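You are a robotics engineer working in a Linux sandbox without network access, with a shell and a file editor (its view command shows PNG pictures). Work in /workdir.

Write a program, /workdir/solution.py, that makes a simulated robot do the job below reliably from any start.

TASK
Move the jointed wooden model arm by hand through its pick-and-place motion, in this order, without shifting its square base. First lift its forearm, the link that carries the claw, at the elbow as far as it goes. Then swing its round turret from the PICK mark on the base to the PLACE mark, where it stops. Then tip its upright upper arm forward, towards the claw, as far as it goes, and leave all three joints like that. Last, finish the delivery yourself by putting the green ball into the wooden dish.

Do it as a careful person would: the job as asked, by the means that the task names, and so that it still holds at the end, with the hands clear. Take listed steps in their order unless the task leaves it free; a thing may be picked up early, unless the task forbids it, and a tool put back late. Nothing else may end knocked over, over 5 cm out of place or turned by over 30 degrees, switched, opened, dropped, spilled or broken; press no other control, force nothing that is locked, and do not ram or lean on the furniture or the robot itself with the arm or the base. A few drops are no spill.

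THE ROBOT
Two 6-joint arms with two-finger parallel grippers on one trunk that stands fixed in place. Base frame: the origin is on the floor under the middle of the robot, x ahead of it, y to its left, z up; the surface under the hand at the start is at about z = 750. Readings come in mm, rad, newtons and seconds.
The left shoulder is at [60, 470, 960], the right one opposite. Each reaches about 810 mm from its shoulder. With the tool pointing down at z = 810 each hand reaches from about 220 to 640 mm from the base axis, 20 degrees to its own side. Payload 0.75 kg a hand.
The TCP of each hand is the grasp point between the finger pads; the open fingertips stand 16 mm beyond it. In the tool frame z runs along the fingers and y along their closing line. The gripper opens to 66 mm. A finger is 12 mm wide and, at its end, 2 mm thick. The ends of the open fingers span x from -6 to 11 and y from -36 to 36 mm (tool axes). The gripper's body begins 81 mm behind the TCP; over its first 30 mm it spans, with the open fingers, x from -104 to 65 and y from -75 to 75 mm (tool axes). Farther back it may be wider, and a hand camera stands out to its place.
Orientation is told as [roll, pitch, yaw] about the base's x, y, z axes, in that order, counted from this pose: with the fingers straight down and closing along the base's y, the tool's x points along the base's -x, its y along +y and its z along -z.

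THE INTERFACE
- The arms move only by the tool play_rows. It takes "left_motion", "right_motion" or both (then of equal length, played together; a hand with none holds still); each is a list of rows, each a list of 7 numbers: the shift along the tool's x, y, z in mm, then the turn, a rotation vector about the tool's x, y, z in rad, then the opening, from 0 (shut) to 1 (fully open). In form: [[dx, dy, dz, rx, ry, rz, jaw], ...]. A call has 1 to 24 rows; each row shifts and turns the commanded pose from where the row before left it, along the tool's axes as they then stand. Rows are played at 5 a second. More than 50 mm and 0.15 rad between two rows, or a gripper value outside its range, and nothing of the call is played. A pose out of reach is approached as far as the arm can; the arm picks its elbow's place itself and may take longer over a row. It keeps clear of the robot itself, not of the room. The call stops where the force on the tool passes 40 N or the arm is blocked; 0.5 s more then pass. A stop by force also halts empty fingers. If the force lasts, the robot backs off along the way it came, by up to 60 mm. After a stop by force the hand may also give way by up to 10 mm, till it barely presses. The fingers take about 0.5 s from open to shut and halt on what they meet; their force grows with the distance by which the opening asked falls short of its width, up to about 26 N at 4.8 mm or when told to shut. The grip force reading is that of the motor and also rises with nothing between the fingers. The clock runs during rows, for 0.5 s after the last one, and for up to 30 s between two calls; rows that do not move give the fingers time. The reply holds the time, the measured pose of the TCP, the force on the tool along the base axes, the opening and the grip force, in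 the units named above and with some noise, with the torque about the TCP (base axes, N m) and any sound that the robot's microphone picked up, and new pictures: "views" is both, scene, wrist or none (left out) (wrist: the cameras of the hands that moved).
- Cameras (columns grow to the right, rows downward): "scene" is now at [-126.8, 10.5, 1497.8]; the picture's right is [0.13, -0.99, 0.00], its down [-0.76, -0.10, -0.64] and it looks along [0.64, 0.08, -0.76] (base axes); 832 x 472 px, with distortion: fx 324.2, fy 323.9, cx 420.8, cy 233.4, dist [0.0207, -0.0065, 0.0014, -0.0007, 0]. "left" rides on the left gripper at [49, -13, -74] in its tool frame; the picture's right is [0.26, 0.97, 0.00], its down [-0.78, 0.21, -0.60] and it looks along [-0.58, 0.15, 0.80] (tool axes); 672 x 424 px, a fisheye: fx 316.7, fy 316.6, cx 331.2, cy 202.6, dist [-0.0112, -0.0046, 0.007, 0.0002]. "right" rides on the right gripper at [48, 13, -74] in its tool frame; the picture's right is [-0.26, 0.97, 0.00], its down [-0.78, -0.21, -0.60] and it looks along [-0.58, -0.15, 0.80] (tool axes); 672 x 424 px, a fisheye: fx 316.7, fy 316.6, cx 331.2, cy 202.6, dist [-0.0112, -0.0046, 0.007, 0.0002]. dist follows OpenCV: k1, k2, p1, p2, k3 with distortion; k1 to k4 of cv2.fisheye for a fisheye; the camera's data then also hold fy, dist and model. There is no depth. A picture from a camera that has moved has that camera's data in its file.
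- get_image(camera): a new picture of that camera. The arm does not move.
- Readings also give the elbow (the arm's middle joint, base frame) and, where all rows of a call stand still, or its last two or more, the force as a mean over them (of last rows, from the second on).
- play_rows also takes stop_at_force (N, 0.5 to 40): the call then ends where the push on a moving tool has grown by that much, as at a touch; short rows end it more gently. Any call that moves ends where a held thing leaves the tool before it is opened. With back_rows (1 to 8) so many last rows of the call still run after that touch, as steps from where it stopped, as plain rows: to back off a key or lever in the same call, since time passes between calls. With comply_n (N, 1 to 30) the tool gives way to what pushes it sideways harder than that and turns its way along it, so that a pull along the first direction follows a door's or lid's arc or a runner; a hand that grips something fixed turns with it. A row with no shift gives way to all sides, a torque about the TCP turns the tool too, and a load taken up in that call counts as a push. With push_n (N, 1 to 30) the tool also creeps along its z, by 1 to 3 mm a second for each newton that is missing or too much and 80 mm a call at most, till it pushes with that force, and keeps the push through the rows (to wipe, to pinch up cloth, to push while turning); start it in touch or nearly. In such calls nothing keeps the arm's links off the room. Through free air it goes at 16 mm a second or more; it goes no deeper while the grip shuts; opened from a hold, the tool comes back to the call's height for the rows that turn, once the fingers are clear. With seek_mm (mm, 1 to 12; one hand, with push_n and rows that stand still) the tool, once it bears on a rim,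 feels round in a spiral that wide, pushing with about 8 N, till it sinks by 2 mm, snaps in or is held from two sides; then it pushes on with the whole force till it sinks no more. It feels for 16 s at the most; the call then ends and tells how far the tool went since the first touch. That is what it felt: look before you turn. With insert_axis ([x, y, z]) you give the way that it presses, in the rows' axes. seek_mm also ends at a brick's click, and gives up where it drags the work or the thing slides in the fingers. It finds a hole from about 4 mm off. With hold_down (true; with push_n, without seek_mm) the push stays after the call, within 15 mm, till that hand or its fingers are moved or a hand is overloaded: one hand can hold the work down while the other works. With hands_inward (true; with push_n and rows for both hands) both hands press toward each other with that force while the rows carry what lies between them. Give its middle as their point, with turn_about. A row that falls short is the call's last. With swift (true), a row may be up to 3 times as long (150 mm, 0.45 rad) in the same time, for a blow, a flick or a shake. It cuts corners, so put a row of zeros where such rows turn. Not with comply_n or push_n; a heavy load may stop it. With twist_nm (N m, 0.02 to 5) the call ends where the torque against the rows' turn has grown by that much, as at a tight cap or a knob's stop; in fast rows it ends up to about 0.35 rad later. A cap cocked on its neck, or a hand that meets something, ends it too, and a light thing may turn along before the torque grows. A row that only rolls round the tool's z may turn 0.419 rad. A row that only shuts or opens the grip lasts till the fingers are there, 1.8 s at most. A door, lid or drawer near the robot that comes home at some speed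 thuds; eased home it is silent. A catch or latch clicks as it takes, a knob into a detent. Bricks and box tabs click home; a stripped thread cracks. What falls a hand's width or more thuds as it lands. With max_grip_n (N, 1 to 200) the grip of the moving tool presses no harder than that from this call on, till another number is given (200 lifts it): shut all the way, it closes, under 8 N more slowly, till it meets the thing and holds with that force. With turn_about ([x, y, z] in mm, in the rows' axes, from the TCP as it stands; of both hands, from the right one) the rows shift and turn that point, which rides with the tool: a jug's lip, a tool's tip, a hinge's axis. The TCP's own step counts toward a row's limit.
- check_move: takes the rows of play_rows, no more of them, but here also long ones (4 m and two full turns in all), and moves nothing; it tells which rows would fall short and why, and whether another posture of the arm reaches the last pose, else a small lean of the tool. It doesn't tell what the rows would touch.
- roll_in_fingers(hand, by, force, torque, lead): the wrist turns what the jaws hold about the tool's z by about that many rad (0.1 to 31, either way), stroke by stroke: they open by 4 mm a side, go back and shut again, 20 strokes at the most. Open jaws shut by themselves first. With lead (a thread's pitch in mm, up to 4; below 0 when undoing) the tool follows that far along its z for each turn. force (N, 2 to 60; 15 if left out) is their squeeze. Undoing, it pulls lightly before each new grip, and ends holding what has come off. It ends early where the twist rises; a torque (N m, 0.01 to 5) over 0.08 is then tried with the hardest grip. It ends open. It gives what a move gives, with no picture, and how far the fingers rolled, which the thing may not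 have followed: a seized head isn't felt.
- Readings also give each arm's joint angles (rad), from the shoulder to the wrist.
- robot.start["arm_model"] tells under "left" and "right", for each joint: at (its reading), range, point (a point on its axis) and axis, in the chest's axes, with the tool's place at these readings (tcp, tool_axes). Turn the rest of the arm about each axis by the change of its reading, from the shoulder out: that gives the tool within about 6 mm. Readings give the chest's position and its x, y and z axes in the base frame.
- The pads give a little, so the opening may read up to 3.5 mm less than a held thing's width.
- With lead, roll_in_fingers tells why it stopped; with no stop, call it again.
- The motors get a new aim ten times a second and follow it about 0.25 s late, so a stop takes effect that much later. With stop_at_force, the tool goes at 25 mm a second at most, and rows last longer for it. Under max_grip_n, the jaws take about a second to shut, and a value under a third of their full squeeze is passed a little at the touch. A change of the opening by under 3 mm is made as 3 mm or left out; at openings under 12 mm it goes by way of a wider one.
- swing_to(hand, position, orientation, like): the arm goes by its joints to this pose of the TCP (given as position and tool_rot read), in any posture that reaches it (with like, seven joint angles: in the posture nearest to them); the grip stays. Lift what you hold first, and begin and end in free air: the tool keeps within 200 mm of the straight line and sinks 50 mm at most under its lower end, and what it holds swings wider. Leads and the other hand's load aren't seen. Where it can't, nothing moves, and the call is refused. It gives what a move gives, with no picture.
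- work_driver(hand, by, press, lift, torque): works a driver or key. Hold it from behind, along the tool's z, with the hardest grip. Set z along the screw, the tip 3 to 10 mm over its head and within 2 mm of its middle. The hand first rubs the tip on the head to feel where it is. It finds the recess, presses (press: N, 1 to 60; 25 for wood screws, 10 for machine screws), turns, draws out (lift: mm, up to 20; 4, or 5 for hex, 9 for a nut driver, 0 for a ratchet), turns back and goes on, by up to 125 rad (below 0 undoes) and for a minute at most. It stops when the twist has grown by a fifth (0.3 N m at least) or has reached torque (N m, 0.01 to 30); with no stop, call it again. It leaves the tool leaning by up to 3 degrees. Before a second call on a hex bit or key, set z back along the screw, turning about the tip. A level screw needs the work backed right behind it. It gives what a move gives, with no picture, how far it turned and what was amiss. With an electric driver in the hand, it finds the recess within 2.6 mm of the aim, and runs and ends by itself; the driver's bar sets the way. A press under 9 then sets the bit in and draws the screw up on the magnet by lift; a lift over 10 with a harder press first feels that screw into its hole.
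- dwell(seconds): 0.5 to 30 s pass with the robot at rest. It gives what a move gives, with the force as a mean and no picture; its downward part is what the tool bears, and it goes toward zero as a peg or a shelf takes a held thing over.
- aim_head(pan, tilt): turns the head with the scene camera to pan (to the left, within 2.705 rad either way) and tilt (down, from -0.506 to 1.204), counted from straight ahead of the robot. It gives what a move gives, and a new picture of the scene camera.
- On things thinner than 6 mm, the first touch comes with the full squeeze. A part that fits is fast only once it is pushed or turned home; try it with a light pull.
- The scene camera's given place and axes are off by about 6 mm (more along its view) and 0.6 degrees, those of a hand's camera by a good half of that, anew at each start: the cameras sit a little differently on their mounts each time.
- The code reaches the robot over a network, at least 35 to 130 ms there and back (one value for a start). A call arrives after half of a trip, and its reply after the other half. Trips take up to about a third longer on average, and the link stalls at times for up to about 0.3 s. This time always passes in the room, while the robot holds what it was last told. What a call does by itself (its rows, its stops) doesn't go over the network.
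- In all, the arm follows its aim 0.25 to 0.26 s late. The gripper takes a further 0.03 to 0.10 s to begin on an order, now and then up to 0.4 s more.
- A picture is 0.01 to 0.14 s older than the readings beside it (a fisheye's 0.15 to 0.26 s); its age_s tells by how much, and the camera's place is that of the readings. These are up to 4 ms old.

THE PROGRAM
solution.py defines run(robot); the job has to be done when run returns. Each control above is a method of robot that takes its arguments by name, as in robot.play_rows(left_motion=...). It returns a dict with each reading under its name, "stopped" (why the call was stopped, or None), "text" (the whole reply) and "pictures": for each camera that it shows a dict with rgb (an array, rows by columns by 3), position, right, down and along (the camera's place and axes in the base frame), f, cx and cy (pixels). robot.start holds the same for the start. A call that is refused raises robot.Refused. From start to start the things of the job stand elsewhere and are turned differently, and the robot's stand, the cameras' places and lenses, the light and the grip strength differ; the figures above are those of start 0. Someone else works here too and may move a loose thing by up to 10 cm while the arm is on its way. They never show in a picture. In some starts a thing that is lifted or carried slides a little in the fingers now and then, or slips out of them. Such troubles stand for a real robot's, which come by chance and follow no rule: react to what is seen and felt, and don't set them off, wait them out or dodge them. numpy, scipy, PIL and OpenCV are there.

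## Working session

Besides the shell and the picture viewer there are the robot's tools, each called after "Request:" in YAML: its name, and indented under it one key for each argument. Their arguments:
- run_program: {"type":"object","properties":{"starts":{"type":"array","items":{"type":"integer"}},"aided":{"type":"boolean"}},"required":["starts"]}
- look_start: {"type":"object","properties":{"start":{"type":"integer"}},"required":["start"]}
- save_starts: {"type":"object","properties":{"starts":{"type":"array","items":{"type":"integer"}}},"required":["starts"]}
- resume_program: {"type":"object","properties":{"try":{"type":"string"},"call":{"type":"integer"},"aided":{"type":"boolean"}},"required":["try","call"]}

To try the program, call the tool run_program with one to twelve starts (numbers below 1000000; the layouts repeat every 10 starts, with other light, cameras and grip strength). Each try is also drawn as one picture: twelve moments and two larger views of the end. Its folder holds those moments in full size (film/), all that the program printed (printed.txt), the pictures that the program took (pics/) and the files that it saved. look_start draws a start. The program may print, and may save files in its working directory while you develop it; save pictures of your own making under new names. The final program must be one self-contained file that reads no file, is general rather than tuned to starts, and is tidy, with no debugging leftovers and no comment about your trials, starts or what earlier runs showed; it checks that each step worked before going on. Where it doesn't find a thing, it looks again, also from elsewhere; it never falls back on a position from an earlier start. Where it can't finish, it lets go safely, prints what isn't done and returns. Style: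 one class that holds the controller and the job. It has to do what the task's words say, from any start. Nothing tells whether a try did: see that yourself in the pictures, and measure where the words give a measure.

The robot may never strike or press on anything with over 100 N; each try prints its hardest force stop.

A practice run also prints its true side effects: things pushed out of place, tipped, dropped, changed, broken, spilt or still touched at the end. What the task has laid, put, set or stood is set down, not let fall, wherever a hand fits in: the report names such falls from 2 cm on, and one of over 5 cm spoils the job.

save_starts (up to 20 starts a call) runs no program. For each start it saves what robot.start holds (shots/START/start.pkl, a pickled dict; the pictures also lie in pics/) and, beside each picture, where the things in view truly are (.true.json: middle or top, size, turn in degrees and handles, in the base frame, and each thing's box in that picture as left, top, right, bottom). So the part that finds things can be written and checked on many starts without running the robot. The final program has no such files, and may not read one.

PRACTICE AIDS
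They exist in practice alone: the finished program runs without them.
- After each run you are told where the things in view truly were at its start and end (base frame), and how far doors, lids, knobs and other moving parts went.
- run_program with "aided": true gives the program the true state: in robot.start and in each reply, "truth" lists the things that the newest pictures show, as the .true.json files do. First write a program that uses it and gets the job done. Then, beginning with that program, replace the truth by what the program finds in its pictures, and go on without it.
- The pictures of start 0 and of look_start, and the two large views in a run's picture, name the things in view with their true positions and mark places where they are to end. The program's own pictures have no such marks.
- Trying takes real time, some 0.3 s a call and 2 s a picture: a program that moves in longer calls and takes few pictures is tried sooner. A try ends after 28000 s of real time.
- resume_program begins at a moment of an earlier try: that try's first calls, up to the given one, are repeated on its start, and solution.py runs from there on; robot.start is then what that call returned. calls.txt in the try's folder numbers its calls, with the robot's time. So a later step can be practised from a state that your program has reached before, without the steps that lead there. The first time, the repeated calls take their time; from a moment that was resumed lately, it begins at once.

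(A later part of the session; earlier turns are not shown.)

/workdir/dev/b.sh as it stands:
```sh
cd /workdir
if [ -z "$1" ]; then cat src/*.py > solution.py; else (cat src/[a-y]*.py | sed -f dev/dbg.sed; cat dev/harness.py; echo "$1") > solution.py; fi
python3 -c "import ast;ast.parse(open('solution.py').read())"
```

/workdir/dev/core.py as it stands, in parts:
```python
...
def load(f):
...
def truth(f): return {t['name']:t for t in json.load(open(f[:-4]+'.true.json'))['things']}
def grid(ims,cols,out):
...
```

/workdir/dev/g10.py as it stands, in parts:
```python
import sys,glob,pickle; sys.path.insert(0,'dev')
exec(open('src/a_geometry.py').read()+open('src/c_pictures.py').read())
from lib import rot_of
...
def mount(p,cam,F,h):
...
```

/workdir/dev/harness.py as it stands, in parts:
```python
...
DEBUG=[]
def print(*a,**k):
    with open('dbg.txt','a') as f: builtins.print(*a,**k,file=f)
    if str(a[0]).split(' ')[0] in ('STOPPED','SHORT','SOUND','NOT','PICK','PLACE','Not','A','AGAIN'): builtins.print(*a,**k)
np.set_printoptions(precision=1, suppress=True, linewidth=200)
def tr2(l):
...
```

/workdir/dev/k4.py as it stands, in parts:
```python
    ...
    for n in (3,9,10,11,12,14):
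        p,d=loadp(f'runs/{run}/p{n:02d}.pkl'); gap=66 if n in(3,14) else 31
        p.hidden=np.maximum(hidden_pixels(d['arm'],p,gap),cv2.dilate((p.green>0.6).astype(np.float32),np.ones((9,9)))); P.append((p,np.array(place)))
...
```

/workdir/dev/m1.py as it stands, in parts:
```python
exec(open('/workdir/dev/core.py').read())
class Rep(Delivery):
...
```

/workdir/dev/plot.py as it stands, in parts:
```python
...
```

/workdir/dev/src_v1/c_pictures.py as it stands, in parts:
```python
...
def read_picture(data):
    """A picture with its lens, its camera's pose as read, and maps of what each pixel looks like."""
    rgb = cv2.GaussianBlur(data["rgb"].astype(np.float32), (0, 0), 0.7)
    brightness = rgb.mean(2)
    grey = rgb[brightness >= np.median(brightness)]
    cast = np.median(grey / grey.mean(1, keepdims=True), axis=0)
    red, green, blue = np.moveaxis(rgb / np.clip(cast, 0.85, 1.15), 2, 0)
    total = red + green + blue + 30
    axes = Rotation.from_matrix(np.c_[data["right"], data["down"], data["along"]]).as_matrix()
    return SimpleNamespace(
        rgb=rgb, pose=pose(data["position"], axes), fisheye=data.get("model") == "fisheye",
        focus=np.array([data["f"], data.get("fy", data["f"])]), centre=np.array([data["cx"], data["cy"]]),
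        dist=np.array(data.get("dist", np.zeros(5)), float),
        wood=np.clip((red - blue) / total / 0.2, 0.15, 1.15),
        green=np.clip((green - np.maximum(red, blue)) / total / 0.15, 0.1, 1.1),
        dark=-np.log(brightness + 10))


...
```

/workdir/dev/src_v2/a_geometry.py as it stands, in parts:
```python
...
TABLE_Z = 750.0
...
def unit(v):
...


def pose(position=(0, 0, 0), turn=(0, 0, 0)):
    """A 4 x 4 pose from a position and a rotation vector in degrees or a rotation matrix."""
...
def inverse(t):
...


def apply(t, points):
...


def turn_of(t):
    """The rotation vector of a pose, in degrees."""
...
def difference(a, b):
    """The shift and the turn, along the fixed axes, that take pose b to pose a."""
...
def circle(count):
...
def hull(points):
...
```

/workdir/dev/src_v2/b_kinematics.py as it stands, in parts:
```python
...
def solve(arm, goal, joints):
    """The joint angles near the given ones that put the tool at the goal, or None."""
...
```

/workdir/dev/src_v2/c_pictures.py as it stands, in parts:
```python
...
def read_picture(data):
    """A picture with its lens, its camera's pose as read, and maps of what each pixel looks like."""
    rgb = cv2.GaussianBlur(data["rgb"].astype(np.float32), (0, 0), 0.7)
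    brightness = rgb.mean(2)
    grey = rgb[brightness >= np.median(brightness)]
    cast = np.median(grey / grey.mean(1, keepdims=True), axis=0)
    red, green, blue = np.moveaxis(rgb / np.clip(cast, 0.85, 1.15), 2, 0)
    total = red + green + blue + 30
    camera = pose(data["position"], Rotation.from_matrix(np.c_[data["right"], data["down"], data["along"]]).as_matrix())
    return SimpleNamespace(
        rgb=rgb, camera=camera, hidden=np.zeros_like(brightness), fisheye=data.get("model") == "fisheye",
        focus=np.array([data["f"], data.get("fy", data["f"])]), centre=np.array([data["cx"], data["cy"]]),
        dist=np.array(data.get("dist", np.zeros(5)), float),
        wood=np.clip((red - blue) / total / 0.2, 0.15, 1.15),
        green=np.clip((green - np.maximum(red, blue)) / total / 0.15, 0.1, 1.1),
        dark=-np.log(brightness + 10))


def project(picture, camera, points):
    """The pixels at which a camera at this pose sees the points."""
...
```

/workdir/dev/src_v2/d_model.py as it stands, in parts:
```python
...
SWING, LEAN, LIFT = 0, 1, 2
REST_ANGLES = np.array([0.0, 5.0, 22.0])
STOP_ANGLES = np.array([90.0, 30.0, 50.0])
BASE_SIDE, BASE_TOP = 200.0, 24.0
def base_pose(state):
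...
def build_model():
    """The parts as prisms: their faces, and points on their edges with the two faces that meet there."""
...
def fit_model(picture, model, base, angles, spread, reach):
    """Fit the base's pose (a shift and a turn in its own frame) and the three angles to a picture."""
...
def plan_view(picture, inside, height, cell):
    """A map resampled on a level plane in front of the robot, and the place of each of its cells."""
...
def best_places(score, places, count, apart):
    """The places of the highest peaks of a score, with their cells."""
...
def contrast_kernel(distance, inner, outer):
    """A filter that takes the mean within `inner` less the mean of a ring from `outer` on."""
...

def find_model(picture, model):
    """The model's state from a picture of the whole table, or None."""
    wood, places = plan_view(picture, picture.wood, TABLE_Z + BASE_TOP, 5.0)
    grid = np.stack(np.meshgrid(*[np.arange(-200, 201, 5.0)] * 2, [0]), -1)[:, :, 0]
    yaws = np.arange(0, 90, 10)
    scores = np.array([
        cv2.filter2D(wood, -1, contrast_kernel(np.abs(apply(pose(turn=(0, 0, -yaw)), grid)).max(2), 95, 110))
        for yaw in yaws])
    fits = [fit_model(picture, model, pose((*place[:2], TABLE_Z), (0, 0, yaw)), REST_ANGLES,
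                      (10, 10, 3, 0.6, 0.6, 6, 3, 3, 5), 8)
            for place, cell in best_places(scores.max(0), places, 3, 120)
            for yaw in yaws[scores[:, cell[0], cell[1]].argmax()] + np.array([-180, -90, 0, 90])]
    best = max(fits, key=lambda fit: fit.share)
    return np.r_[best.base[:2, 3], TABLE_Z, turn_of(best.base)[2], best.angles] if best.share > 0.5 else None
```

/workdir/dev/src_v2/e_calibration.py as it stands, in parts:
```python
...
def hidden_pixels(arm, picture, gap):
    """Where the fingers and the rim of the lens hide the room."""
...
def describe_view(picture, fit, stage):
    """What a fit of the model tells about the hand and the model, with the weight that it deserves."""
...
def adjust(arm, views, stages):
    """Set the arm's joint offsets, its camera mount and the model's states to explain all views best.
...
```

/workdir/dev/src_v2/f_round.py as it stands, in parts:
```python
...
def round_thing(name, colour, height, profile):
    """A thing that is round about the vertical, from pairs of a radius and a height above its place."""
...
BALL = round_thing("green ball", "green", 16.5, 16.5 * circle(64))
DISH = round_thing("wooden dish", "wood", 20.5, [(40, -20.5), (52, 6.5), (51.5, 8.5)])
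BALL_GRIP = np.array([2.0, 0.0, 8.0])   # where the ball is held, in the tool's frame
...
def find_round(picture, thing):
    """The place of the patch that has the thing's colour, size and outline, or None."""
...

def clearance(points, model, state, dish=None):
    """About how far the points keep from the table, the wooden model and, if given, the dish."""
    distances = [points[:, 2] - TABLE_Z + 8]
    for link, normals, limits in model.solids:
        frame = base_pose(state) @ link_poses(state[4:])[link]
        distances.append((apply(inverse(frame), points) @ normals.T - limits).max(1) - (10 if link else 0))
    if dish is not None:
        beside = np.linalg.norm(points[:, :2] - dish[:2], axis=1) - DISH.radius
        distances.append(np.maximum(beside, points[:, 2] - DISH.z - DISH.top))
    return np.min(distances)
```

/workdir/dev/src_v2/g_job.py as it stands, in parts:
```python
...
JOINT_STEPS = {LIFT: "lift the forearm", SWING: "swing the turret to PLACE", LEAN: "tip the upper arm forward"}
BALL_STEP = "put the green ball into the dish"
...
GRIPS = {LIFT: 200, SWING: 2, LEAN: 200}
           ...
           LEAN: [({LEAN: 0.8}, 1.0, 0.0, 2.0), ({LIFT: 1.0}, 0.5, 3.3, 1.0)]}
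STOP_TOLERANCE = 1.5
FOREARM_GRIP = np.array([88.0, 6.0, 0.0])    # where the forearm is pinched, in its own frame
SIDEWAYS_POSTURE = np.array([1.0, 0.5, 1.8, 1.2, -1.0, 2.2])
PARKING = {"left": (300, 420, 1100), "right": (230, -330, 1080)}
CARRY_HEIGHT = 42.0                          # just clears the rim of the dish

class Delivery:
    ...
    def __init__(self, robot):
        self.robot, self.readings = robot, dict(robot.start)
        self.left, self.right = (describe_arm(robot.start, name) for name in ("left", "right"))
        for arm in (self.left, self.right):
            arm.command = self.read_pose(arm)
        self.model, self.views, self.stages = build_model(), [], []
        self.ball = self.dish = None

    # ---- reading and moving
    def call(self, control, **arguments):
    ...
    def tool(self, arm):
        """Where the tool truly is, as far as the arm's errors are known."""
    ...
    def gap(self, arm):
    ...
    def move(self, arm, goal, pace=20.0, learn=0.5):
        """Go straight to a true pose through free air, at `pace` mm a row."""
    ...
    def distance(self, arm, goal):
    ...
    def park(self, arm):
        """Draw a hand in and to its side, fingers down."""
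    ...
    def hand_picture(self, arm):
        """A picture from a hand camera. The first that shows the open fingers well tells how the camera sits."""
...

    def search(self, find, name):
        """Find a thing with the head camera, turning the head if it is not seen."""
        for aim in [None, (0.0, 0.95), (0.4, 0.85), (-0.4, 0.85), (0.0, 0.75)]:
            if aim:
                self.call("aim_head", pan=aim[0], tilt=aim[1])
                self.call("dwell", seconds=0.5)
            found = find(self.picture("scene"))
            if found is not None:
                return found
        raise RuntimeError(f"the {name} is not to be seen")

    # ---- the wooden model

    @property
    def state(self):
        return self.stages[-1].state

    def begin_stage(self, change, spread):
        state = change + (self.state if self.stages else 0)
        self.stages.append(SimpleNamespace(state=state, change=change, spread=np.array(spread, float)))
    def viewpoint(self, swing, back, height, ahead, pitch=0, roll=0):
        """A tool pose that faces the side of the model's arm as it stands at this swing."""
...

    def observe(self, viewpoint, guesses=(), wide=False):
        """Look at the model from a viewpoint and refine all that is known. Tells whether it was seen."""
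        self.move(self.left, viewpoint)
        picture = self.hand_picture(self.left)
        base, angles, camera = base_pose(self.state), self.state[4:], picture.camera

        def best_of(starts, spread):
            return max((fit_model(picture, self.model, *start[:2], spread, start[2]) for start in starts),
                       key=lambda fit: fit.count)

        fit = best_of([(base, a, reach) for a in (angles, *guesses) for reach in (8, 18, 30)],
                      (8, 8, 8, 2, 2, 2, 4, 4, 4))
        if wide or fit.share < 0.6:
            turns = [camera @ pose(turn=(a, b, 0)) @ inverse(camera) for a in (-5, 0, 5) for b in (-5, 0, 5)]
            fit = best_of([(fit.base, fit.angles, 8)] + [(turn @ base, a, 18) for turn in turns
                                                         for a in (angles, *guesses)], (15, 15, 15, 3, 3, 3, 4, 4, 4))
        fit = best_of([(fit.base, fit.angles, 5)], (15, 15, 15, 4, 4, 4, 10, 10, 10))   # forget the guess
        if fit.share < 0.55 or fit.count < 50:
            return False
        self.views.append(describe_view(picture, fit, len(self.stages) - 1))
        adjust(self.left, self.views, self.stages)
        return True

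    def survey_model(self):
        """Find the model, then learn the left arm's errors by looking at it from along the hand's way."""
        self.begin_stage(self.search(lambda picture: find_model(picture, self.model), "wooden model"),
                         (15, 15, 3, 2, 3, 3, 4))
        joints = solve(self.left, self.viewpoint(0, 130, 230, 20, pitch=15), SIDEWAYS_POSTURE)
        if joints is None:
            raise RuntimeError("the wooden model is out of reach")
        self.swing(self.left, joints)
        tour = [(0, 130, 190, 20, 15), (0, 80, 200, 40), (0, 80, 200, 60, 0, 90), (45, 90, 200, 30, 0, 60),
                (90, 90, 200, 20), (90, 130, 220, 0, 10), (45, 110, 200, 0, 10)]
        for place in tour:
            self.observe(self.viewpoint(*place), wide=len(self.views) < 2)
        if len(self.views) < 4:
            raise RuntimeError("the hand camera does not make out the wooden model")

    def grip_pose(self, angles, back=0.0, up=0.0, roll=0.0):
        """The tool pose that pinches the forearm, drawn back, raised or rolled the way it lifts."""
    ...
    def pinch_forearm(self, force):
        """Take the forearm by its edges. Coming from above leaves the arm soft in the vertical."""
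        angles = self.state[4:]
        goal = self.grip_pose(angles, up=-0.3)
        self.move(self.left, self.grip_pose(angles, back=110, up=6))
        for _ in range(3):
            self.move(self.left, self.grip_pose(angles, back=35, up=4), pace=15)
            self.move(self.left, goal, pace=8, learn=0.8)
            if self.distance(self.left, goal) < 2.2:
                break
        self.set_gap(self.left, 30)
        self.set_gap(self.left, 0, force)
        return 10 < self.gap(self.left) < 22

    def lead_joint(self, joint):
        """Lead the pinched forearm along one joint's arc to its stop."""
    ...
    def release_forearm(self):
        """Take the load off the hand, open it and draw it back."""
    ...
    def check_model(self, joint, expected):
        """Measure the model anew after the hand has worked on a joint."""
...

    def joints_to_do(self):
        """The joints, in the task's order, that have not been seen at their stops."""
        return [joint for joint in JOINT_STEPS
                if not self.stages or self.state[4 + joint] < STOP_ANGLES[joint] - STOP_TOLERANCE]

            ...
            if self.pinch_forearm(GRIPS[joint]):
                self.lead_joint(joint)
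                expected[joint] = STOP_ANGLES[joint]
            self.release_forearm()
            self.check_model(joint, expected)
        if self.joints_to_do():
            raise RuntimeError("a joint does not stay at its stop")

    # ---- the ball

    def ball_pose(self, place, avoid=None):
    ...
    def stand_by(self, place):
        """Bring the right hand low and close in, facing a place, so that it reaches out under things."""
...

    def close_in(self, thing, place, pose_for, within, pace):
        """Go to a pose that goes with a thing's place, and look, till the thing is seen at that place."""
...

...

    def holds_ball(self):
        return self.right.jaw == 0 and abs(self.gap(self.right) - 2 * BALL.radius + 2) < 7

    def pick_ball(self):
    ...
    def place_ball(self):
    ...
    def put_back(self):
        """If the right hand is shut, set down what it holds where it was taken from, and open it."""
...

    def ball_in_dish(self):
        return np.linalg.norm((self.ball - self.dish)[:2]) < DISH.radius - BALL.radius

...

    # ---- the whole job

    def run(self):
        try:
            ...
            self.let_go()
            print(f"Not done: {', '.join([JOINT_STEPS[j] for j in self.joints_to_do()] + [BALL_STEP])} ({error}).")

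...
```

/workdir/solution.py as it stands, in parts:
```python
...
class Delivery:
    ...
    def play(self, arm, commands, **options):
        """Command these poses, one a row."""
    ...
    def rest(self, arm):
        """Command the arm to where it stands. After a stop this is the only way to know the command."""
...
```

View /workdir/view/m.png

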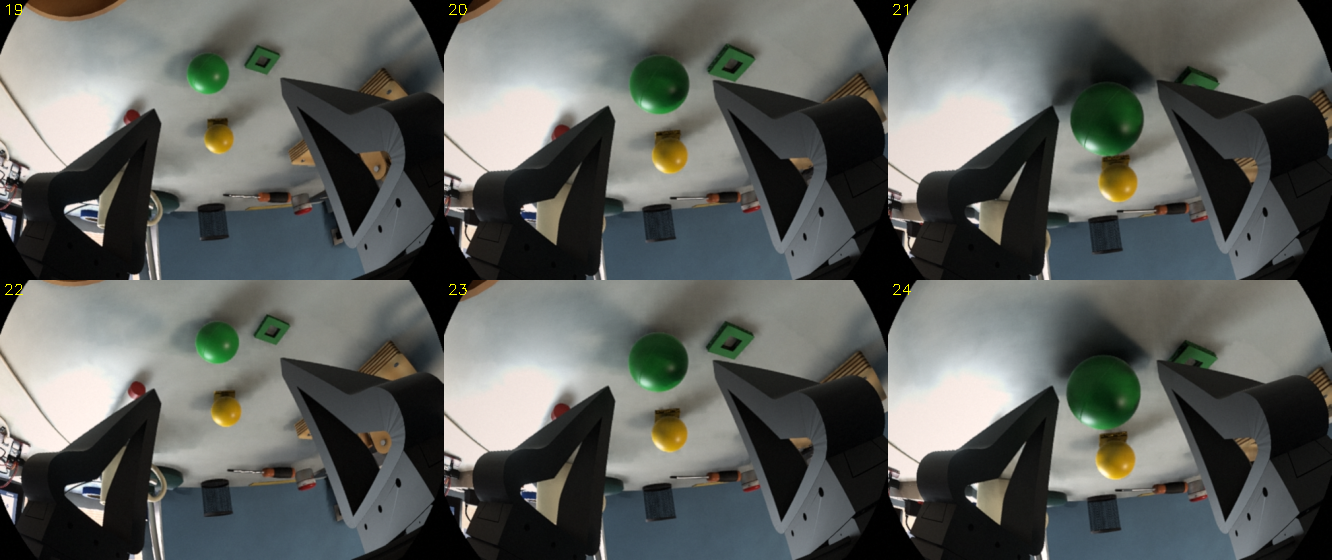

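```bash
cd /workdir; cat > dev/m2.py <<'E'
exec(open('/workdir/dev/core.py').read())
ims=[]
for run,n in [('021_start44',18),('021_start44',25),('021_start40',20),('020_start22',28),('020_start26',18),('021_start35',18)]:
    d=pickle.load(open(f'runs/{run}/p{n:02d}.pkl','rb')); p=read_picture(d['data']); DEBUG.clear(); r=find_round(p,DISH); print(run,n,r,np.round(DEBUG,2)[:2].tolist())
    px=project(p,p.camera,DISH.points+r); px=px[hull(px)]; c=px.mean(0).astype(int); Z=4
    for src in (d['data']['rgb'],np.repeat((p.wood*210).astype(np.uint8)[...,None],3,2)):
        im=cv2.resize(src[c[1]-26:c[1]+26,c[0]-26:c[0]+26],None,fx=Z,fy=Z,interpolation=cv2.INTER_CUBIC)
        for q in px: cv2.circle(im,tuple(((q-c+26+.5)*Z).astype(int).tolist()),1,(255,0,0),-1)
        ims.append(im)
grid(ims,6,'view/m.png')
arm,log=pickle.load(open('runs/020_start22/log.pkl','rb'))
for c,a,r,l,rc in log[-45:-18]: print(c,r.get('right_position'),r.get('right_finger_gap'),rc[:3,3].round(1))
E
python3 dev/m2.py
```

```text
021_start44 18 [408.02 -85.54 770.41] [[0.9, 0.56, 35.0, 408.02, -85.54, 770.41], [0.73, 0.28, 19.0, 553.97, -573.79, 770.55]]
021_start44 25 [408.07 -85.38 770.42] [[0.76, 0.61, 38.0, 408.07, -85.38, 770.42], [0.68, 0.37, 25.0, 521.77, -582.44, 770.38]]
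021_start40 20 [ 432.46 -259.02  770.32] [[0.92, 0.72, 49.0, 432.46, -259.02, 770.32], [0.64, 0.34, 23.0, 622.26, -487.32, 770.43]]
020_start22 28 [ 477.91 -174.5   770.33] [[0.7, 0.75, 51.0, 477.91, -174.5, 770.33], [0.58, 0.32, 22.0, 615.54, -437.33, 770.49]]
020_start26 18 [323.75 -72.19 770.32] [[0.92, 0.66, 45.0, 323.75, -72.19, 770.32], [0.54, 0.12, 8.0, 486.8, -661.11, 770.61]]
021_start35 18 [ 379.64 -212.9   770.44] [[0.96, 0.84, 57.0, 379.64, -212.9, 770.44], [0.67, 0.38, 26.0, 587.93, -502.53, 770.5]]
get_image None None [ 230.5 -330.5 1088.6]
get_image None None [ 230.5 -330.5 1088.6]
play_rows [269.8, -305.6, 878.6] 66.1 [ 270.1 -304.1  876.2]
play_rows [539.4, -87.4, 837.7] 66.1 [544.3 -83.8 844.9]
dwell [540.2, -86.7, 838.2] 66.1 [544.3 -83.8 844.9]
get_image None None [544.3 -83.8 844.9]
play_rows [540.9, -86.1, 838.3] 53.9 [544.3 -83.8 844.9]
play_rows [563.8, -79.5, 795.5] 53.9 [569.1 -75.7 803.7]
dwell [564.5, -78.9, 795.6] 53.9 [569.1 -75.7 803.7]
get_image None None [569.1 -75.7 803.7]
play_rows [569.2, -75.4, 768.8] 53.9 [574.6 -70.9 779.3]
dwell [569.5, -75.1, 768.8] 53.9 [574.6 -70.9 779.3]
get_image None None [574.6 -70.9 779.3]
play_rows [569.6, -75.0, 768.8] 53.9 [574.6 -70.9 779.3]
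play_rows [544.7, -94.2, 827.0] 53.9 [549.1 -90.7 857.7]
play_rows [543.1, -95.5, 826.3] 66.1 [549.1 -90.7 857.7]
play_rows [550.1, -90.7, 839.1] 66.1 [554.1 -86.3 846.7]
dwell [550.4, -90.4, 839.0] 66.1 [554.1 -86.3 846.7]
get_image None None [554.1 -86.3 846.7]
play_rows [550.5, -90.3, 839.0] 53.9 [554.1 -86.3 846.7]
play_rows [564.5, -78.8, 796.6] 53.9 [569.1 -74.2 805.5]
dwell [564.9, -78.4, 796.8] 53.9 [569.1 -74.2 805.5]
get_image None None [569.1 -74.2 805.5]
play_rows [571.1, -73.3, 770.7] 53.9 [574.4 -69.9 780.6]
dwell [571.4, -73.0, 771.0] 53.9 [574.4 -69.9 780.6]
get_image None None [574.4 -69.9 780.6]
play_rows [572.0, -72.2, 770.6] 30.4 [574.4 -69.9 780.6]
```

View /workdir/view/m.png

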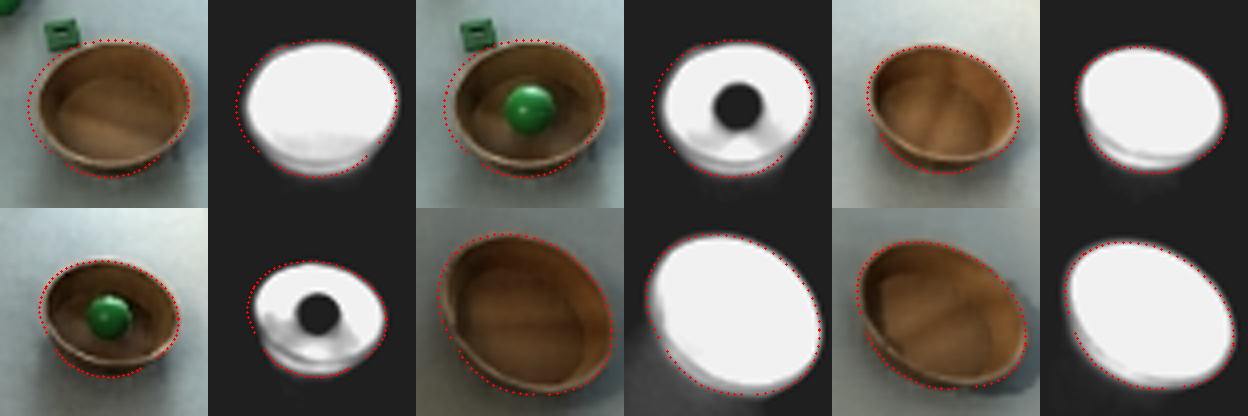

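```bash
cd /workdir; cat > dev/m3.py <<'E'
exec(open('/workdir/dev/core.py').read())
for n in range(10):
    T=truth(glob.glob(f'shots/{n}/pics/*scene.png')[0]); print(n,{k:v for k,v in T['wooden dish'].items() if k in('size',)},T['green ball'].get('size'),end='; ')
print()
P=[];H=[]
for n in range(20):
    f=glob.glob(f'shots/{n}/pics/*scene.png')[0]; P.append(read_picture(load(f)))
for run in sorted(glob.glob('runs/02[01]_*')):
    if not glob.glob(run+'/dbg.txt'): continue
    for l in open(run+'/dbg.txt'):
        if ' w hand' in l:
            d=pickle.load(open(f'{run}/p{int(l.split()[0]):02d}.pkl','rb')); p=read_picture(d['data']); p.joints,p.on_tool,p.camera=d['joints'],d['on_tool'],d['camera']; p.hidden=hidden_pixels(d['arm'],p,d['gap']); H.append(p)
for prof in ([(40,-20.5),(52,6.5),(51.5,8.5)],[(39,-20.5),(51,6.5),(50.5,8.5)],[(38,-20.5),(50,6.5),(49.5,8.5)],[(41,-20.5),(50,6.5),(49.5,8.5)],[(37,-20.5),(49,6.5),(48.5,8.5)]):
    DISH=round_thing("wooden dish","wood",20.5,prof)
    for S in (P,H):
        o=[]
        for p in S:
            DEBUG.clear(); find_round(p,DISH); o.append(max(DEBUG,key=lambda d:d[0]*d[1]))
        o=np.array(o); print(prof[:2],(o[:,1]*100).round().astype(int),'z',o[:,5].mean().round(1))
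E
python3 dev/m3.py
```

```text
0 {'size': [104.0, 104.0, 29.0]} [33.0, 33.0, 33.0]; 1 {'size': [104.0, 104.0, 29.0]} [33.0, 33.0, 33.0]; 2 {'size': [104.0, 104.0, 29.0]} [33.0, 33.0, 33.0]; 3 {'size': [104.0, 104.0, 29.0]} [33.0, 33.0, 33.0]; 4 {'size': [56.0, 56.0]} [33.0, 33.0, 33.0]; 5 {'size': [56.0, 56.0]} [33.0, 33.0, 33.0]; 6 {'size': [104.0, 104.0, 29.0]} [33.0, 33.0, 33.0]; 7 {'size': [56.0, 56.0]} [33.0, 33.0, 33.0]; 8 {'size': [104.0, 104.0, 29.0]} [33.0, 33.0, 33.0]; 9 {'size': [104.0, 104.0, 29.0]} [33.0, 33.0, 33.0]; 
[(40, -20.5), (52, 6.5)] [76 81 68 75 80 84 59 81 62 57 91 54 75 57 86 66 60 65 66 85] z 770.4
[(40, -20.5), (52, 6.5)] [ 74 100  71  69  77  72  74  97  83  68  77  75  71  81  87  73] z 766.3
[(39, -20.5), (51, 6.5)] [85 91 74 85 89 82 85 87 69 79 97 75 90 63 92 69 69 75 71 91] z 770.4
[(39, -20.5), (51, 6.5)] [ 76 100  74  69  77  72  74  83  83  68  77  75  71  81  87  73] z 767.9
[(38, -20.5), (50, 6.5)] [78 85 87 88 83 81 97 76 68 91 84 84 87 71 84 82 88 87 63 82] z 770.4
[(38, -20.5), (50, 6.5)] [ 76 100  74  69  77  75  74  80  83  67  81  75  74  81  87  73] z 769.6
[(41, -20.5), (50, 6.5)] [90 87 84 88 89 87 84 85 84 82 97 82 88 81 90 76 74 85 74 90] z 770.5
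[(41, -20.5), (50, 6.5)] [ 76 100  74  69  77  75  74  80  83  67  81  75  74  81  87  73] z 769.6
[(37, -20.5), (49, 6.5)] [76 85 82 82 77 78 91 78 87 90 74 96 69 84 81 96 88 84 81 66] z 770.5
[(37, -20.5), (49, 6.5)] [ 76 100  74  69  78  78  74  79  83  70  77  75  71  81  87  73] z 771.3
```

```bash
cd /workdir; python3 - <<'E'
import re
def sub(f,a,b):
    s=open(f).read(); assert s.count(a)==1,(f,a,s.count(a)); open(f,'w').write(s.replace(a,b))
sub('src/f_round.py','[(40, -20.5), (52, 6.5), (51.5, 8.5)]','[(41, -20.5), (50, 6.5), (49.5, 8.5)]')
sub('src/f_round.py','- dish[:2], axis=1) - DISH.radius\n','- dish[:2], axis=1) - DISH.radius - 2\n')
sub('src/c_pictures.py','''    camera = pose(data["position"], Rotation.from_matrix(np.c_[data["right"], data["down"], data["along"]]).as_matrix())
    return SimpleNamespace(
        rgb=rgb, camera=camera, hidden=np.zeros_like(brightness), fisheye=data.get("model") == "fisheye",
        focus=np.array([data["f"], data.get("fy", data["f"])]), centre=np.array([data["cx"], data["cy"]]),
        dist=np.array(data.get("dist", np.zeros(5)), float),
''','''    axes = Rotation.from_matrix(np.c_[data["right"], data["down"], data["along"]]).as_matrix()
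    return SimpleNamespace(
        rgb=rgb, camera=pose(data["position"], axes), hidden=np.zeros_like(brightness),
        focus=np.array([data["f"], data.get("fy", data["f"])]), centre=np.array([data["cx"], data["cy"]]),
        dist=np.array(data.get("dist", np.zeros(5)), float), fisheye=data.get("model") == "fisheye",
''')
s=open('src/d_model.py').read()
i=s.index('def find_model(')
s=s[:i]+'''def likely_bases(picture):
    """Poses of the base that would explain the square patches of wood in a picture."""
    wood, places = plan_view(picture, picture.wood, TABLE_Z + BASE_TOP, 5.0)
    grid = np.stack(np.meshgrid(*[np.arange(-200, 201, 5.0)] * 2, [0]), -1)[:, :, 0]
    yaws = np.arange(0, 90, 10)
    scores = np.array([
        cv2.filter2D(wood, -1, contrast_kernel(np.abs(apply(pose(turn=(0, 0, -yaw)), grid)).max(2), 95, 110))
        for yaw in yaws])
    return [pose((*place[:2], TABLE_Z), (0, 0, yaw))
            for place, cell in best_places(scores.max(0), places, 3, 120)
            for yaw in yaws[scores[:, cell[0], cell[1]].argmax()] + np.array([-180, -90, 0, 90])]


def find_model(picture, model):
    """The state of the model at rest from a picture of the whole table, or None."""
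    fits = [fit_model(picture, model, base, REST_ANGLES, (10, 10, 3, 0.6, 0.6, 6, 3, 3, 5), 8)
            for base in likely_bases(picture)]
    best = max(fits, key=lambda fit: fit.share)
    return np.r_[best.base[:2, 3], TABLE_Z, turn_of(best.base)[2], best.angles] if best.share > 0.5 else None


def match_model(picture, model, base, guesses, wide):
    """The best fit to a close picture near this base and one of the guessed angles, or None.

    The search widens to a camera that is some degrees off, if so asked or if it finds nothing.
    """
    def best_of(starts, spread):
        fits = [fit_model(picture, model, base, angles, spread, reach) for base, angles, reach in starts]
        return max(fits, key=lambda fit: fit.count)

    fit = best_of([(base, a, reach) for a in guesses for reach in (8, 18, 30)], (8, 8, 8, 2, 2, 2, 4, 4, 4))
    if wide or fit.share < 0.6:
        camera = picture.camera
        turned = [camera @ pose(turn=(a, b, 0)) @ inverse(camera) @ base for a in (-5, 0, 5) for b in (-5, 0, 5)]
        fit = best_of([(fit.base, fit.angles, 8)] + [(other, a, 18) for other in turned for a in guesses],
                      (15, 15, 15, 3, 3, 3, 4, 4, 4))
    fit = best_of([(fit.base, fit.angles, 5)], (15, 15, 15, 4, 4, 4, 10, 10, 10))   # forget the guess
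    return fit if fit.share >= 0.55 and fit.count >= 50 else None
'''
open('src/d_model.py','w').write(s)

g='src/g_job.py'
s=open(g).read()
def between(a,b,new):
    global s
    i=s.index(a); j=s.index(b,i); s=s[:i]+new+s[j:]
between('    def search(self','    # ---- the wooden model','''    def head_pictures(self):
        """Pictures from the head camera, which turns to a new aim for each further one."""
        yield self.picture("scene")
        for pan, tilt in HEAD_AIMS:
            self.call("aim_head", pan=pan, tilt=tilt)
            self.call("dwell", seconds=0.5)
            yield self.picture("scene")

''')
between('    def observe(self','        joints = solve(self.left, self.viewpoint(0','''    def observe(self, viewpoint, guesses=()):
        """Look at the model from a viewpoint and refine all that is known. Tells whether it was seen."""
        self.move(self.left, viewpoint)
        picture = self.hand_picture(self.left)
        base, guesses = base_pose(self.state), [self.state[4:], *guesses]
        fit = match_model(picture, self.model, base, guesses, wide=len(self.views) < 2)
        if fit is None:
            for other in likely_bases(picture):
                change = difference(other, base)
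                if fit is None and np.linalg.norm(change[:2]) < 160 and abs(change[5]) <= 45:
                    fit = match_model(picture, self.model, other, guesses, wide=True)
        if fit is None:
            return False
        change = difference(fit.base, base)
        if self.views and np.linalg.norm(change[:2]) > 12:   # someone has moved the model
            self.begin_stage(np.r_[change[:2], 0, change[5], 0, 0, 0], (10, 10, 0.3, 5, 1, 1, 1))
        self.views.append(describe_view(picture, fit, len(self.stages) - 1))
        adjust(self.left, self.views, self.stages)
        return True

    def locate_model(self):
        for picture in self.head_pictures():
            state = find_model(picture, self.model)
            if state is not None:
                return state
        raise RuntimeError("the wooden model is not to be seen")

    def survey_model(self):
        """Find the model, then learn the left arm's errors by looking at it from along the hand's way."""
        self.begin_stage(self.locate_model(), (15, 15, 3, 2, 3, 3, 4))
''')
s=s.replace('self.observe(self.viewpoint(*place), wide=len(self.views) < 2)','self.observe(self.viewpoint(*place))')
between('        angles = self.state[4:]\n        goal = self.grip_pose','        for _ in range(3):\n            self.move(self.left, self.grip_pose(angles, back=35','''        self.observe(self.grip_pose(self.state[4:], back=110, up=6))
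        angles = self.state[4:]
        goal = self.grip_pose(angles, up=-0.3)
''')
between('    def joints_to_do','    # ---- the ball','''    def angles_at_hand(self, joint):
        """The model's angles if this joint has gone as far as the left hand."""
        options = np.tile(self.state[4:], (40, 1))
        options[:, joint] = np.linspace(self.state[4 + joint], STOP_ANGLES[joint], 40)
        return min(options, key=lambda angles: self.distance(self.left, self.grip_pose(angles)))

    def work_joint(self, joint):
        """Lead a joint to its stop, let go and measure where it has got to."""
        shortfall = STOP_ANGLES[joint] - self.state[4 + joint]
        try:
            self.pinch_forearm(GRIPS[joint])
            self.lead_joint(joint)
            led = True
        except RuntimeError as error:
            self.trouble, led = error, False
        expected = self.angles_at_hand(joint)
        self.release_forearm()
        self.check_model(joint, expected)
        if led and shortfall < 4 and abs(STOP_ANGLES[joint] - self.state[4 + joint] - shortfall) < 0.7:
            self.stops[joint] = self.state[4 + joint]   # this is as far as it goes

    def joints_to_do(self):
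        """The joints, in the task's order, that have not been seen at their stops."""
        return [joint for joint in JOINT_STEPS
                if not self.stages or self.state[4 + joint] < self.stops[joint] - STOP_TOLERANCES[joint]]

    def work_model(self):
        """Bring the first joint that is not at its stop there, till none is left."""
        self.survey_model()
        for _ in range(9):
            if self.joints_to_do():
                self.work_joint(self.joints_to_do()[0])
        if self.joints_to_do():
            raise RuntimeError(self.trouble or "a joint does not stay at its stop")

''')
s=s.replace('''        return 10 < self.gap(self.left) < 22
''','''        if not 10 < self.gap(self.left) < 22:
            raise RuntimeError("the fingers do not get hold of the forearm")
''')
s=s.replace('STOP_TOLERANCE = 1.5\n','STOP_TOLERANCES = {LIFT: 1.5, SWING: 2.0, LEAN: 1.5}\n')
s=s.replace('CARRY_HEIGHT = 42.0 ','''HEAD_AIMS = [(0.0, 0.95), (0.4, 0.85), (-0.4, 0.85), (0.0, 0.75)]
CARRY_HEIGHT = 42.0 ''')
s=s.replace('''        self.model, self.views, self.stages = build_model(), [], []
        self.ball = self.dish = None
''','''        self.model, self.views, self.stages, self.stops = build_model(), [], [], STOP_ANGLES.copy()
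        self.ball = self.dish = self.trouble = None
''')
between('    def close_in(self','    def holds_ball','''    def table_pictures(self):
        """Pictures of the table from the head and then from the empty right hand."""
        yield from self.head_pictures()
        for sideways in (50, -150, -400):
            self.stand_by(np.array([500.0, sideways, TABLE_Z]))
            yield self.hand_picture(self.right)

    def nearby_pictures(self, place, pace):
        """Pictures of what lies around a place, taken without lifting the right hand."""
        yield self.picture("scene")
        back = 90 * unit((self.right.points[1] - place) * (1, 1, 0))
        self.move(self.right, pose(back) @ self.tool(self.right), pace)
        yield self.hand_picture(self.right)
        yield from self.head_pictures()

    def close_in(self, thing, place, pose_for, within, pace):
        """Go to a pose that goes with a thing's place, and look, till the thing is seen at that place."""
        for _ in range(5):
            self.move(self.right, pose_for(place), pace)
            found = find_round(self.hand_picture(self.right), thing)
            if found is not None and np.linalg.norm(found - place) < within:
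                return found
            place = locate([thing], self.nearby_pictures(place, pace))[0] if found is None else found
        raise RuntimeError(f"the hand camera does not make out the {thing.name}")

''')
between('    def ball_in_dish','    # ---- the whole job','''    def move_ball(self):
        """Try once to put the ball into the dish, and take the right hand out of the view."""
        self.stand_by(self.ball)
        try:
            self.pick_ball()
            self.place_ball()
        except RuntimeError as error:
            self.trouble = error
            self.put_back()
        hand = self.tool(self.right)
        self.move(self.right, pose((0, 0, max(0, TABLE_Z + 100 - hand[2, 3]))) @ hand)
        self.stand_by(hand[:3, 3])
        self.park(self.right)

    def deliver_ball(self):
        """Move the ball till it is seen in the dish."""
        self.trouble = None
        for tries_left in range(5, -1, -1):
            self.ball, self.dish = locate([BALL, DISH], self.table_pictures())
            if np.linalg.norm((self.ball - self.dish)[:2]) < DISH.radius - BALL.radius:
                return
            if tries_left:
                self.move_ball()
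        raise RuntimeError(self.trouble or "the ball does not stay in the dish")

''')
s=s.replace('''            print(f"Not done: {', '.join([JOINT_STEPS[j] for j in self.joints_to_do()] + [BALL_STEP])} ({error}).")''','''            steps = [JOINT_STEPS[joint] for joint in self.joints_to_do()] + [BALL_STEP]
            print(f"Not done: {', '.join(steps)} ({error}).")''')
open(g,'w').write(s)
sub('src/f_round.py','def clearance(','''def locate(things, pictures):
    """The places of round things, from as many of the pictures as it takes to have seen them all."""
    places = {}
    for picture in pictures:
        for thing in things:
            place = find_round(picture, thing)
            if place is not None:
                places[thing.name] = place
        if len(places) == len(things):
            return [places[thing.name] for thing in things]
    raise RuntimeError(f"the {next(t.name for t in things if t.name not in places)} is not to be seen")


def clearance(''')
E
awk 'length>118' src/*.py; sed -n '/def pinch_forearm/,/def lead_joint/p' src/g_job.py
```

```text
    def pinch_forearm(self, force):
        """Take the forearm by its edges. Coming from above leaves the arm soft in the vertical."""
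        self.observe(self.grip_pose(self.state[4:], back=110, up=6))
        angles = self.state[4:]
        goal = self.grip_pose(angles, up=-0.3)
        for _ in range(3):
            self.move(self.left, self.grip_pose(angles, back=35, up=4), pace=15)
            self.move(self.left, goal, pace=8, learn=0.8)
            if self.distance(self.left, goal) < 2.2:
                break
        self.set_gap(self.left, 30)
        self.set_gap(self.left, 0, force)
        if not 10 < self.gap(self.left) < 22:
            raise RuntimeError("the fingers do not get hold of the forearm")

    def lead_joint(self, joint):
```

```bash
cd /workdir; python3 - <<'E'
s=open('dev/harness.py').read()
i=s.index('    def observe(s'); 
s=s[:i]+'''    FAKE={}; nobs=0
    def fake_model(s):
        d=s.FAKE.get('model',{}).get(s.nobs)
        if d is None: return
        d=np.array([d[0],d[1],0,d[2],0,0,0.]); print('FAKE model',s.nobs,d)
        for v in s.views:
            st=s.stages[v.stage].state; v.camera=inverse(base_pose(st+d))@base_pose(st)@v.camera
        for st in s.stages: st.state=st.state+d
        s.stages[0].change=s.stages[0].change+d
    def locate_model(s):
        st=super().locate_model(); d=s.FAKE.get('model',{}).get(0)
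        return st if d is None else st+np.array([d[0],d[1],0,d[2],0,0,0.])
    def observe(s,*a,**k):
        n=len(s.stages); r=super().observe(*a,**k); s.nobs+=1
        r or print('NOT SEEN',s.n)
        if len(s.stages)>n: print('MOVED',s.n,s.stages[-1].change,s.state)
        s.fake_model(); return r
    def check_model(s,j,e):
        super().check_model(j,e); print('joint',j,s.state,tr2(s.readings),'t',s.readings['time'])
    def pinch_forearm(s,*a):
        try: super().pinch_forearm(*a)
        except RuntimeError as e: print('PICK forearm FAILED',e); raise
        print('pinch',difference(s.tool(s.left),s.grip_pose(s.state[4:]))[:3],s.gap(s.left),s.state[4:],end=' ')
    def lead_joint(s,j):
        s.leading=j
        try: super().lead_joint(j)
        finally: s.leading=None
    leading=None
    def follow(s,arm,path,*a,**k):
        if s.leading is not None and s.leading==s.FAKE.get('stop'):
            s.FAKE.pop('stop'); super().follow(arm,path[:len(path)//2],*a,**k); s.rest(arm); print('FAKE stop'); raise RuntimeError('fake stop')
        if s.carrying and s.FAKE.get('slip') and len(path)>9:
            s.FAKE.pop('slip'); m=len(path)//3; super().follow(arm,path[:m]); arm.jaw=0.6; super().follow(arm,path[m:m+4]); arm.jaw=0; s.play(arm,[arm.command]*2); print('FAKE slip'); s.rest(arm); raise RuntimeError('fake slip')
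        super().follow(arm,path,*a,**k)
    def survey_model(s):
        super().survey_model(); print('survey',s.state,np.degrees(s.left.offsets),s.left.mount[:3],s.left.mount_guess[:3],s.right.mount_guess[:3])
    def nearby_pictures(s,*a):
        print('AGAIN',s.n); return super().nearby_pictures(*a)
    def head_pictures(s):
        if s.stages and s.FAKE.pop('blind',None): return iter(())
        return super().head_pictures()
    def move_ball(s):
        s.ball=s.ball+np.r_[s.FAKE.pop('ball',(0,0)),0]; super().move_ball()
    def pick_ball(s):
        try: super().pick_ball()
        except RuntimeError as e: print('PICK FAILED',e); raise
    carrying=False
    def place_ball(s):
        if not s.FAKE.get('slip'): s.dish=s.dish+np.r_[s.FAKE.pop('dish',(0,0)),0]
        s.carrying=True
        try: super().place_ball()
        except RuntimeError as e: print('PLACE FAILED',e); raise
        finally: s.carrying=False
    def run(s,**fake):
        s.FAKE=fake
        try: super().run()
        finally: pickle.dump((s.left,s.log),open('log.pkl','wb'))
'''
s=s.replace("'A','AGAIN')","'A','AGAIN','MOVED')")
open('dev/harness.py','w').write(s)
E
sh dev/b.sh "def run(robot): Dev(robot).run(model={0:(30,-90,15),5:(60,70,-20),10:(-50,60,10)},stop=SWING,ball=(-40,-90),dish=(70,-70),slip=1,blind=1)"; grep -n "fit_round(picture, thing, place, hidden)" solution.py
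```

```text
500:def fit_round(picture, thing, place, hidden):
527:        fit = fit_round(picture, thing, place, hidden); DEBUG.append((score[cell], fit.share, fit.count, *fit.place))
```

Request:
run_program:
  starts: [0,4]
  aided: true

```text
start 0: the program ran to its end; ended at 21 s after 18 calls; force stops 0; side effects: arm claw is still touched; picture: runs/022_start0/film.png
truly, at the start (base frame, mm): wooden forearm middle [593.0, 46.0, 946.0], turned to 21.9 degrees (shut 0.0, open 50.0); wooden turret middle [590.0, 163.0, 791.0], turned to 0.0 degrees (shut 0.0, open 90.0); wooden upper arm middle [590.0, 155.0, 884.0], turned to 25.0 degrees (shut 0.0, open 25.0); green ball middle [577.0, -131.0, 766.0], turned 47.0 degrees; wooden dish top [436.0, -261.0, 754.0], turned 152.0 degrees; upper wing nut middle [573.0, 150.0, 939.0], turned to -0.0 degrees (shut 0.0, open -180.0); blue claw tab middle [575.0, 2.0, 952.0], turned to -6.0 degrees (shut -6.0, open 16.0); lamp shade middle [576.0, -254.0, 1127.0], turned to -0.0 degrees (shut 0.0, open -35.0); lower wing nut middle [567.0, 160.0, 830.0], turned to 0.0 degrees (shut 0.0, open -180.0); wooden dish middle [436.0, -261.0, 765.0], turned 152.0 degrees; green ball seat middle [550.0, -80.0, 752.0], turned -90.0 degrees
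truly, at the end (base frame, mm): wooden forearm middle [605.0, 37.0, 938.0], turned to 20.5 degrees (shut 0.0, open 50.0); wooden turret middle [595.0, 158.0, 791.0], turned to -0.0 degrees (shut 0.0, open 90.0); wooden upper arm middle [596.0, 148.0, 884.0], turned to 22.3 degrees (shut 0.0, open 25.0); green ball middle [577.0, -131.0, 766.0], turned 47.0 degrees; wooden dish top [436.0, -261.0, 754.0], turned 152.0 degrees; blue claw tab middle [591.0, -9.0, 940.0], turned to 4.9 degrees (shut -6.0, open 16.0); upper wing nut middle [579.0, 139.0, 939.0], turned to -0.0 degrees (shut 0.0, open -180.0); green ball seat middle [550.0, -80.0, 752.0], turned -90.0 degrees; wooden arm middle [595.0, 155.0, 762.0], turned -87.0 degrees; yellow ball middle [650.0, -80.0, 770.0], turned -90.0 degrees; yellow ball seat middle [650.0, -80.0, 752.0], turned -70.0 degrees; marker pen middle [710.0, -200.0, 759.0], turned -20.0 degrees; lamp shade middle [576.0, -254.0, 1127.0], turned to -0.0 degrees (shut 0.0, open -35.0); wooden dish middle [436.0, -261.0, 765.0], turned 152.0 degrees; lamp arm middle [743.0, -159.0, 1189.0], turned to -0.0 degrees (shut 0.0, open 30.0); pencil middle [710.0, 320.0, 754.0], turned -10.0 degrees
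truly, parts that move: wooden forearm turns from 0 (shut) to 50 (open) degrees: 21.9 at the start, 20.5 to 21.9 on the way, 20.5 at the end; wooden turret turns from 0 (shut) to 90 (open) degrees: 0 at the start, 0 to 0 on the way, -0 at the end; wooden upper arm turns from 0 (shut) to 25 (open) degrees: 25 at the start, 22.3 to 25 on the way, 22.3 at the end; upper wing nut turns from 0 (shut) to -180 (open) degrees: -0 at the start, -0 to -0 on the way, -0 at the end; blue claw tab turns from -6 (shut) to 16 (open) degrees: -6 at the start, -6 to 4.9 on the way, 4.9 at the end; lamp shade turns from 0 (shut) to -35 (open) degrees: -0 at the start, -0 to -0 on the way, -0 at the end; lower wing nut turns from 0 (shut) to -180 (open) degrees: 0 at the start, 0 to 0 on the way, 0 at the end; lamp arm turns from 0 (shut) to 30 (open) degrees: -0 at the start, -0 to -0 on the way, -0 at the end
NOT SEEN 4
NOT SEEN 5
Not done: lift the forearm, swing the turret to PLACE, tip the upper arm forward, put the green ball into the dish (the left hand cannot reach [560.  -9. 950.]).

start 4: the program ran to its end; ended at 49 s after 29 calls; force stops 0; side effects: wooden arm was pushed out of place; wooden arm was dropped, not set down; picture: runs/022_start4/film.png
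truly, at the start (base frame, mm): wooden forearm middle [543.0, 46.0, 946.0], turned to 21.9 degrees (shut 0.0, open 50.0); wooden turret middle [540.0, 163.0, 791.0], turned to 0.0 degrees (shut 0.0, open 90.0); wooden upper arm middle [540.0, 155.0, 884.0], turned to 25.0 degrees (shut 0.0, open 25.0); green ball middle [536.0, -43.0, 766.0], turned 37.0 degrees; wooden dish top [415.0, -101.0, 754.0], turned 56.0 degrees; upper wing nut middle [523.0, 150.0, 939.0], turned to -0.0 degrees (shut 0.0, open -180.0); cardboard chute middle [555.0, -706.0, 792.0], turned -90.0 degrees; blue claw tab middle [525.0, 3.0, 952.0], turned to -6.0 degrees (shut -6.0, open 16.0); lower wing nut middle [517.0, 160.0, 830.0], turned to 0.0 degrees (shut 0.0, open -180.0); lamp shade middle [564.0, -351.0, 1126.0], turned to -1.2 degrees (shut 0.0, open -35.0); wooden arm middle [540.0, 160.0, 762.0], turned -90.0 degrees; duct tape roll middle [682.0, -694.0, 777.0], turned -90.0 degrees; computer mouse middle [610.0, -875.0, 766.0], turned -98.0 degrees
truly, at the end (base frame, mm): wooden forearm middle [594.0, 113.0, 874.0], turned to 0.1 degrees (shut 0.0, open 50.0); wooden turret middle [723.0, 155.0, 802.0], turned to 17.2 degrees (shut 0.0, open 90.0); wooden upper arm middle [694.0, 143.0, 890.0], turned to 10.9 degrees (shut 0.0, open 25.0); green ball middle [536.0, -43.0, 766.0], turned 37.0 degrees; wooden dish top [415.0, -101.0, 754.0], turned 56.0 degrees; blue claw tab middle [554.0, 120.0, 850.0], turned to -6.0 degrees (shut -6.0, open 16.0); upper wing nut middle [667.0, 152.0, 940.0], turned to 0.0 degrees (shut 0.0, open -180.0); lower wing nut middle [710.0, 174.0, 841.0], turned to -0.0 degrees (shut 0.0, open -180.0); wooden arm middle [723.0, 156.0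, 773.0], turned -147.0 degrees; pencil middle [660.0, 320.0, 754.0], turned -10.0 degrees; kitchen scale tare button middle [549.0, 388.0, 769.0], slid to -0.0 (shut 0.0, open 2.0); yellow ball middle [600.0, -80.0, 770.0], turned -90.0 degrees; yellow ball seat middle [600.0, -80.0, 752.0], turned -70.0 degrees; green ball seat middle [500.0, -80.0, 752.0], turned -90.0 degrees; lamp shade middle [564.0, -351.0, 1126.0], turned to -1.2 degrees (shut 0.0, open -35.0); cross screwdriver middle [850.0, 139.0, 765.0], turned -91.0 degrees
truly, parts that move: wooden forearm turns from 0 (shut) to 50 (open) degrees: 21.9 at the start, 0 to 21.9 on the way, 0.1 at the end; wooden turret turns from 0 (shut) to 90 (open) degrees: 0 at the start, 0 to 21.3 on the way, 17.2 at the end; wooden upper arm turns from 0 (shut) to 25 (open) degrees: 25 at the start, 10.9 to 25 on the way, 10.9 at the end; upper wing nut turns from 0 (shut) to -180 (open) degrees: -0 at the start, -0 to -0 on the way, 0 at the end; blue claw tab turns from -6 (shut) to 16 (open) degrees: -6 at the start, -6 to -6 on the way, -6 at the end; lower wing nut turns from 0 (shut) to -180 (open) degrees: 0 at the start, 0 to 0 on the way, -0 at the end; lamp shade turns from 0 (shut) to -35 (open) degrees: -1.2 at the start, -1.2 to -1.2 on the way, -1.2 at the end; kitchen scale tare button slides from 0 (shut) to 2 (open) mm: -0 at the start, -0 to -0 on the way, -0 at the end
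NOT SEEN 4
NOT SEEN 5
NOT SEEN 6
NOT SEEN 7
NOT SEEN 8
Not done: lift the forearm, swing the turret to PLACE, tip the upper arm forward, put the green ball into the dish (the left hand cannot reach [651. 275. 993.]).
```

```bash
cd /workdir; cat > dev/m4.py <<'E'
exec(open('/workdir/dev/core.py').read())
model=build_model(); ims=[]
for run in sys.argv[2:]:
    d=pickle.load(open(f'runs/{run}/p{int(sys.argv[1]):02d}.pkl','rb')); p=read_picture(d['data']); p.joints,p.on_tool,p.camera=d['joints'],d['on_tool'],d['camera']; p.hidden=hidden_pixels(d['arm'],p,66)
    print(d['state']); im=d['data']['rgb'].copy()
    for b in likely_bases(p)[::4]:
        print(b[:3,3],turn_of(b))
        px=project(p,p.camera,apply(b,[(-100,-100,24),(100,-100,24),(100,100,24),(-100,100,24)])); cv2.polylines(im,[px.astype(np.int32)],True,(255,0,0))
    w,pl=plan_view(p,p.wood,774,5.); w=cv2.resize((w*210).astype(np.uint8),(220,424)); ims.append(np.c_[im.transpose(2,0,1),np.repeat(w[None],3,0)].transpose(1,2,0))
grid(ims,1,'view/m.png')
E
python3 dev/m4.py 4 022_start0 022_start4
```

```text
[622.15  69.5  750.   -75.15  -0.27   5.38  22.62]
[620. 105. 750.] [  -0.   -0. -120.]
[ 655. -620.  750.] [  -0.   -0. -120.]
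[800. 285. 750.] [  -0.   -0. -120.]
[579.88  77.45 750.   -74.83  -0.52   5.01  22.03]
[ 665. -640.  750.] [  -0.   -0. -100.]
[710. 365. 750.] [  -0.   -0. -170.]
[845.  85. 750.] [  -0.   -0. -180.]
```

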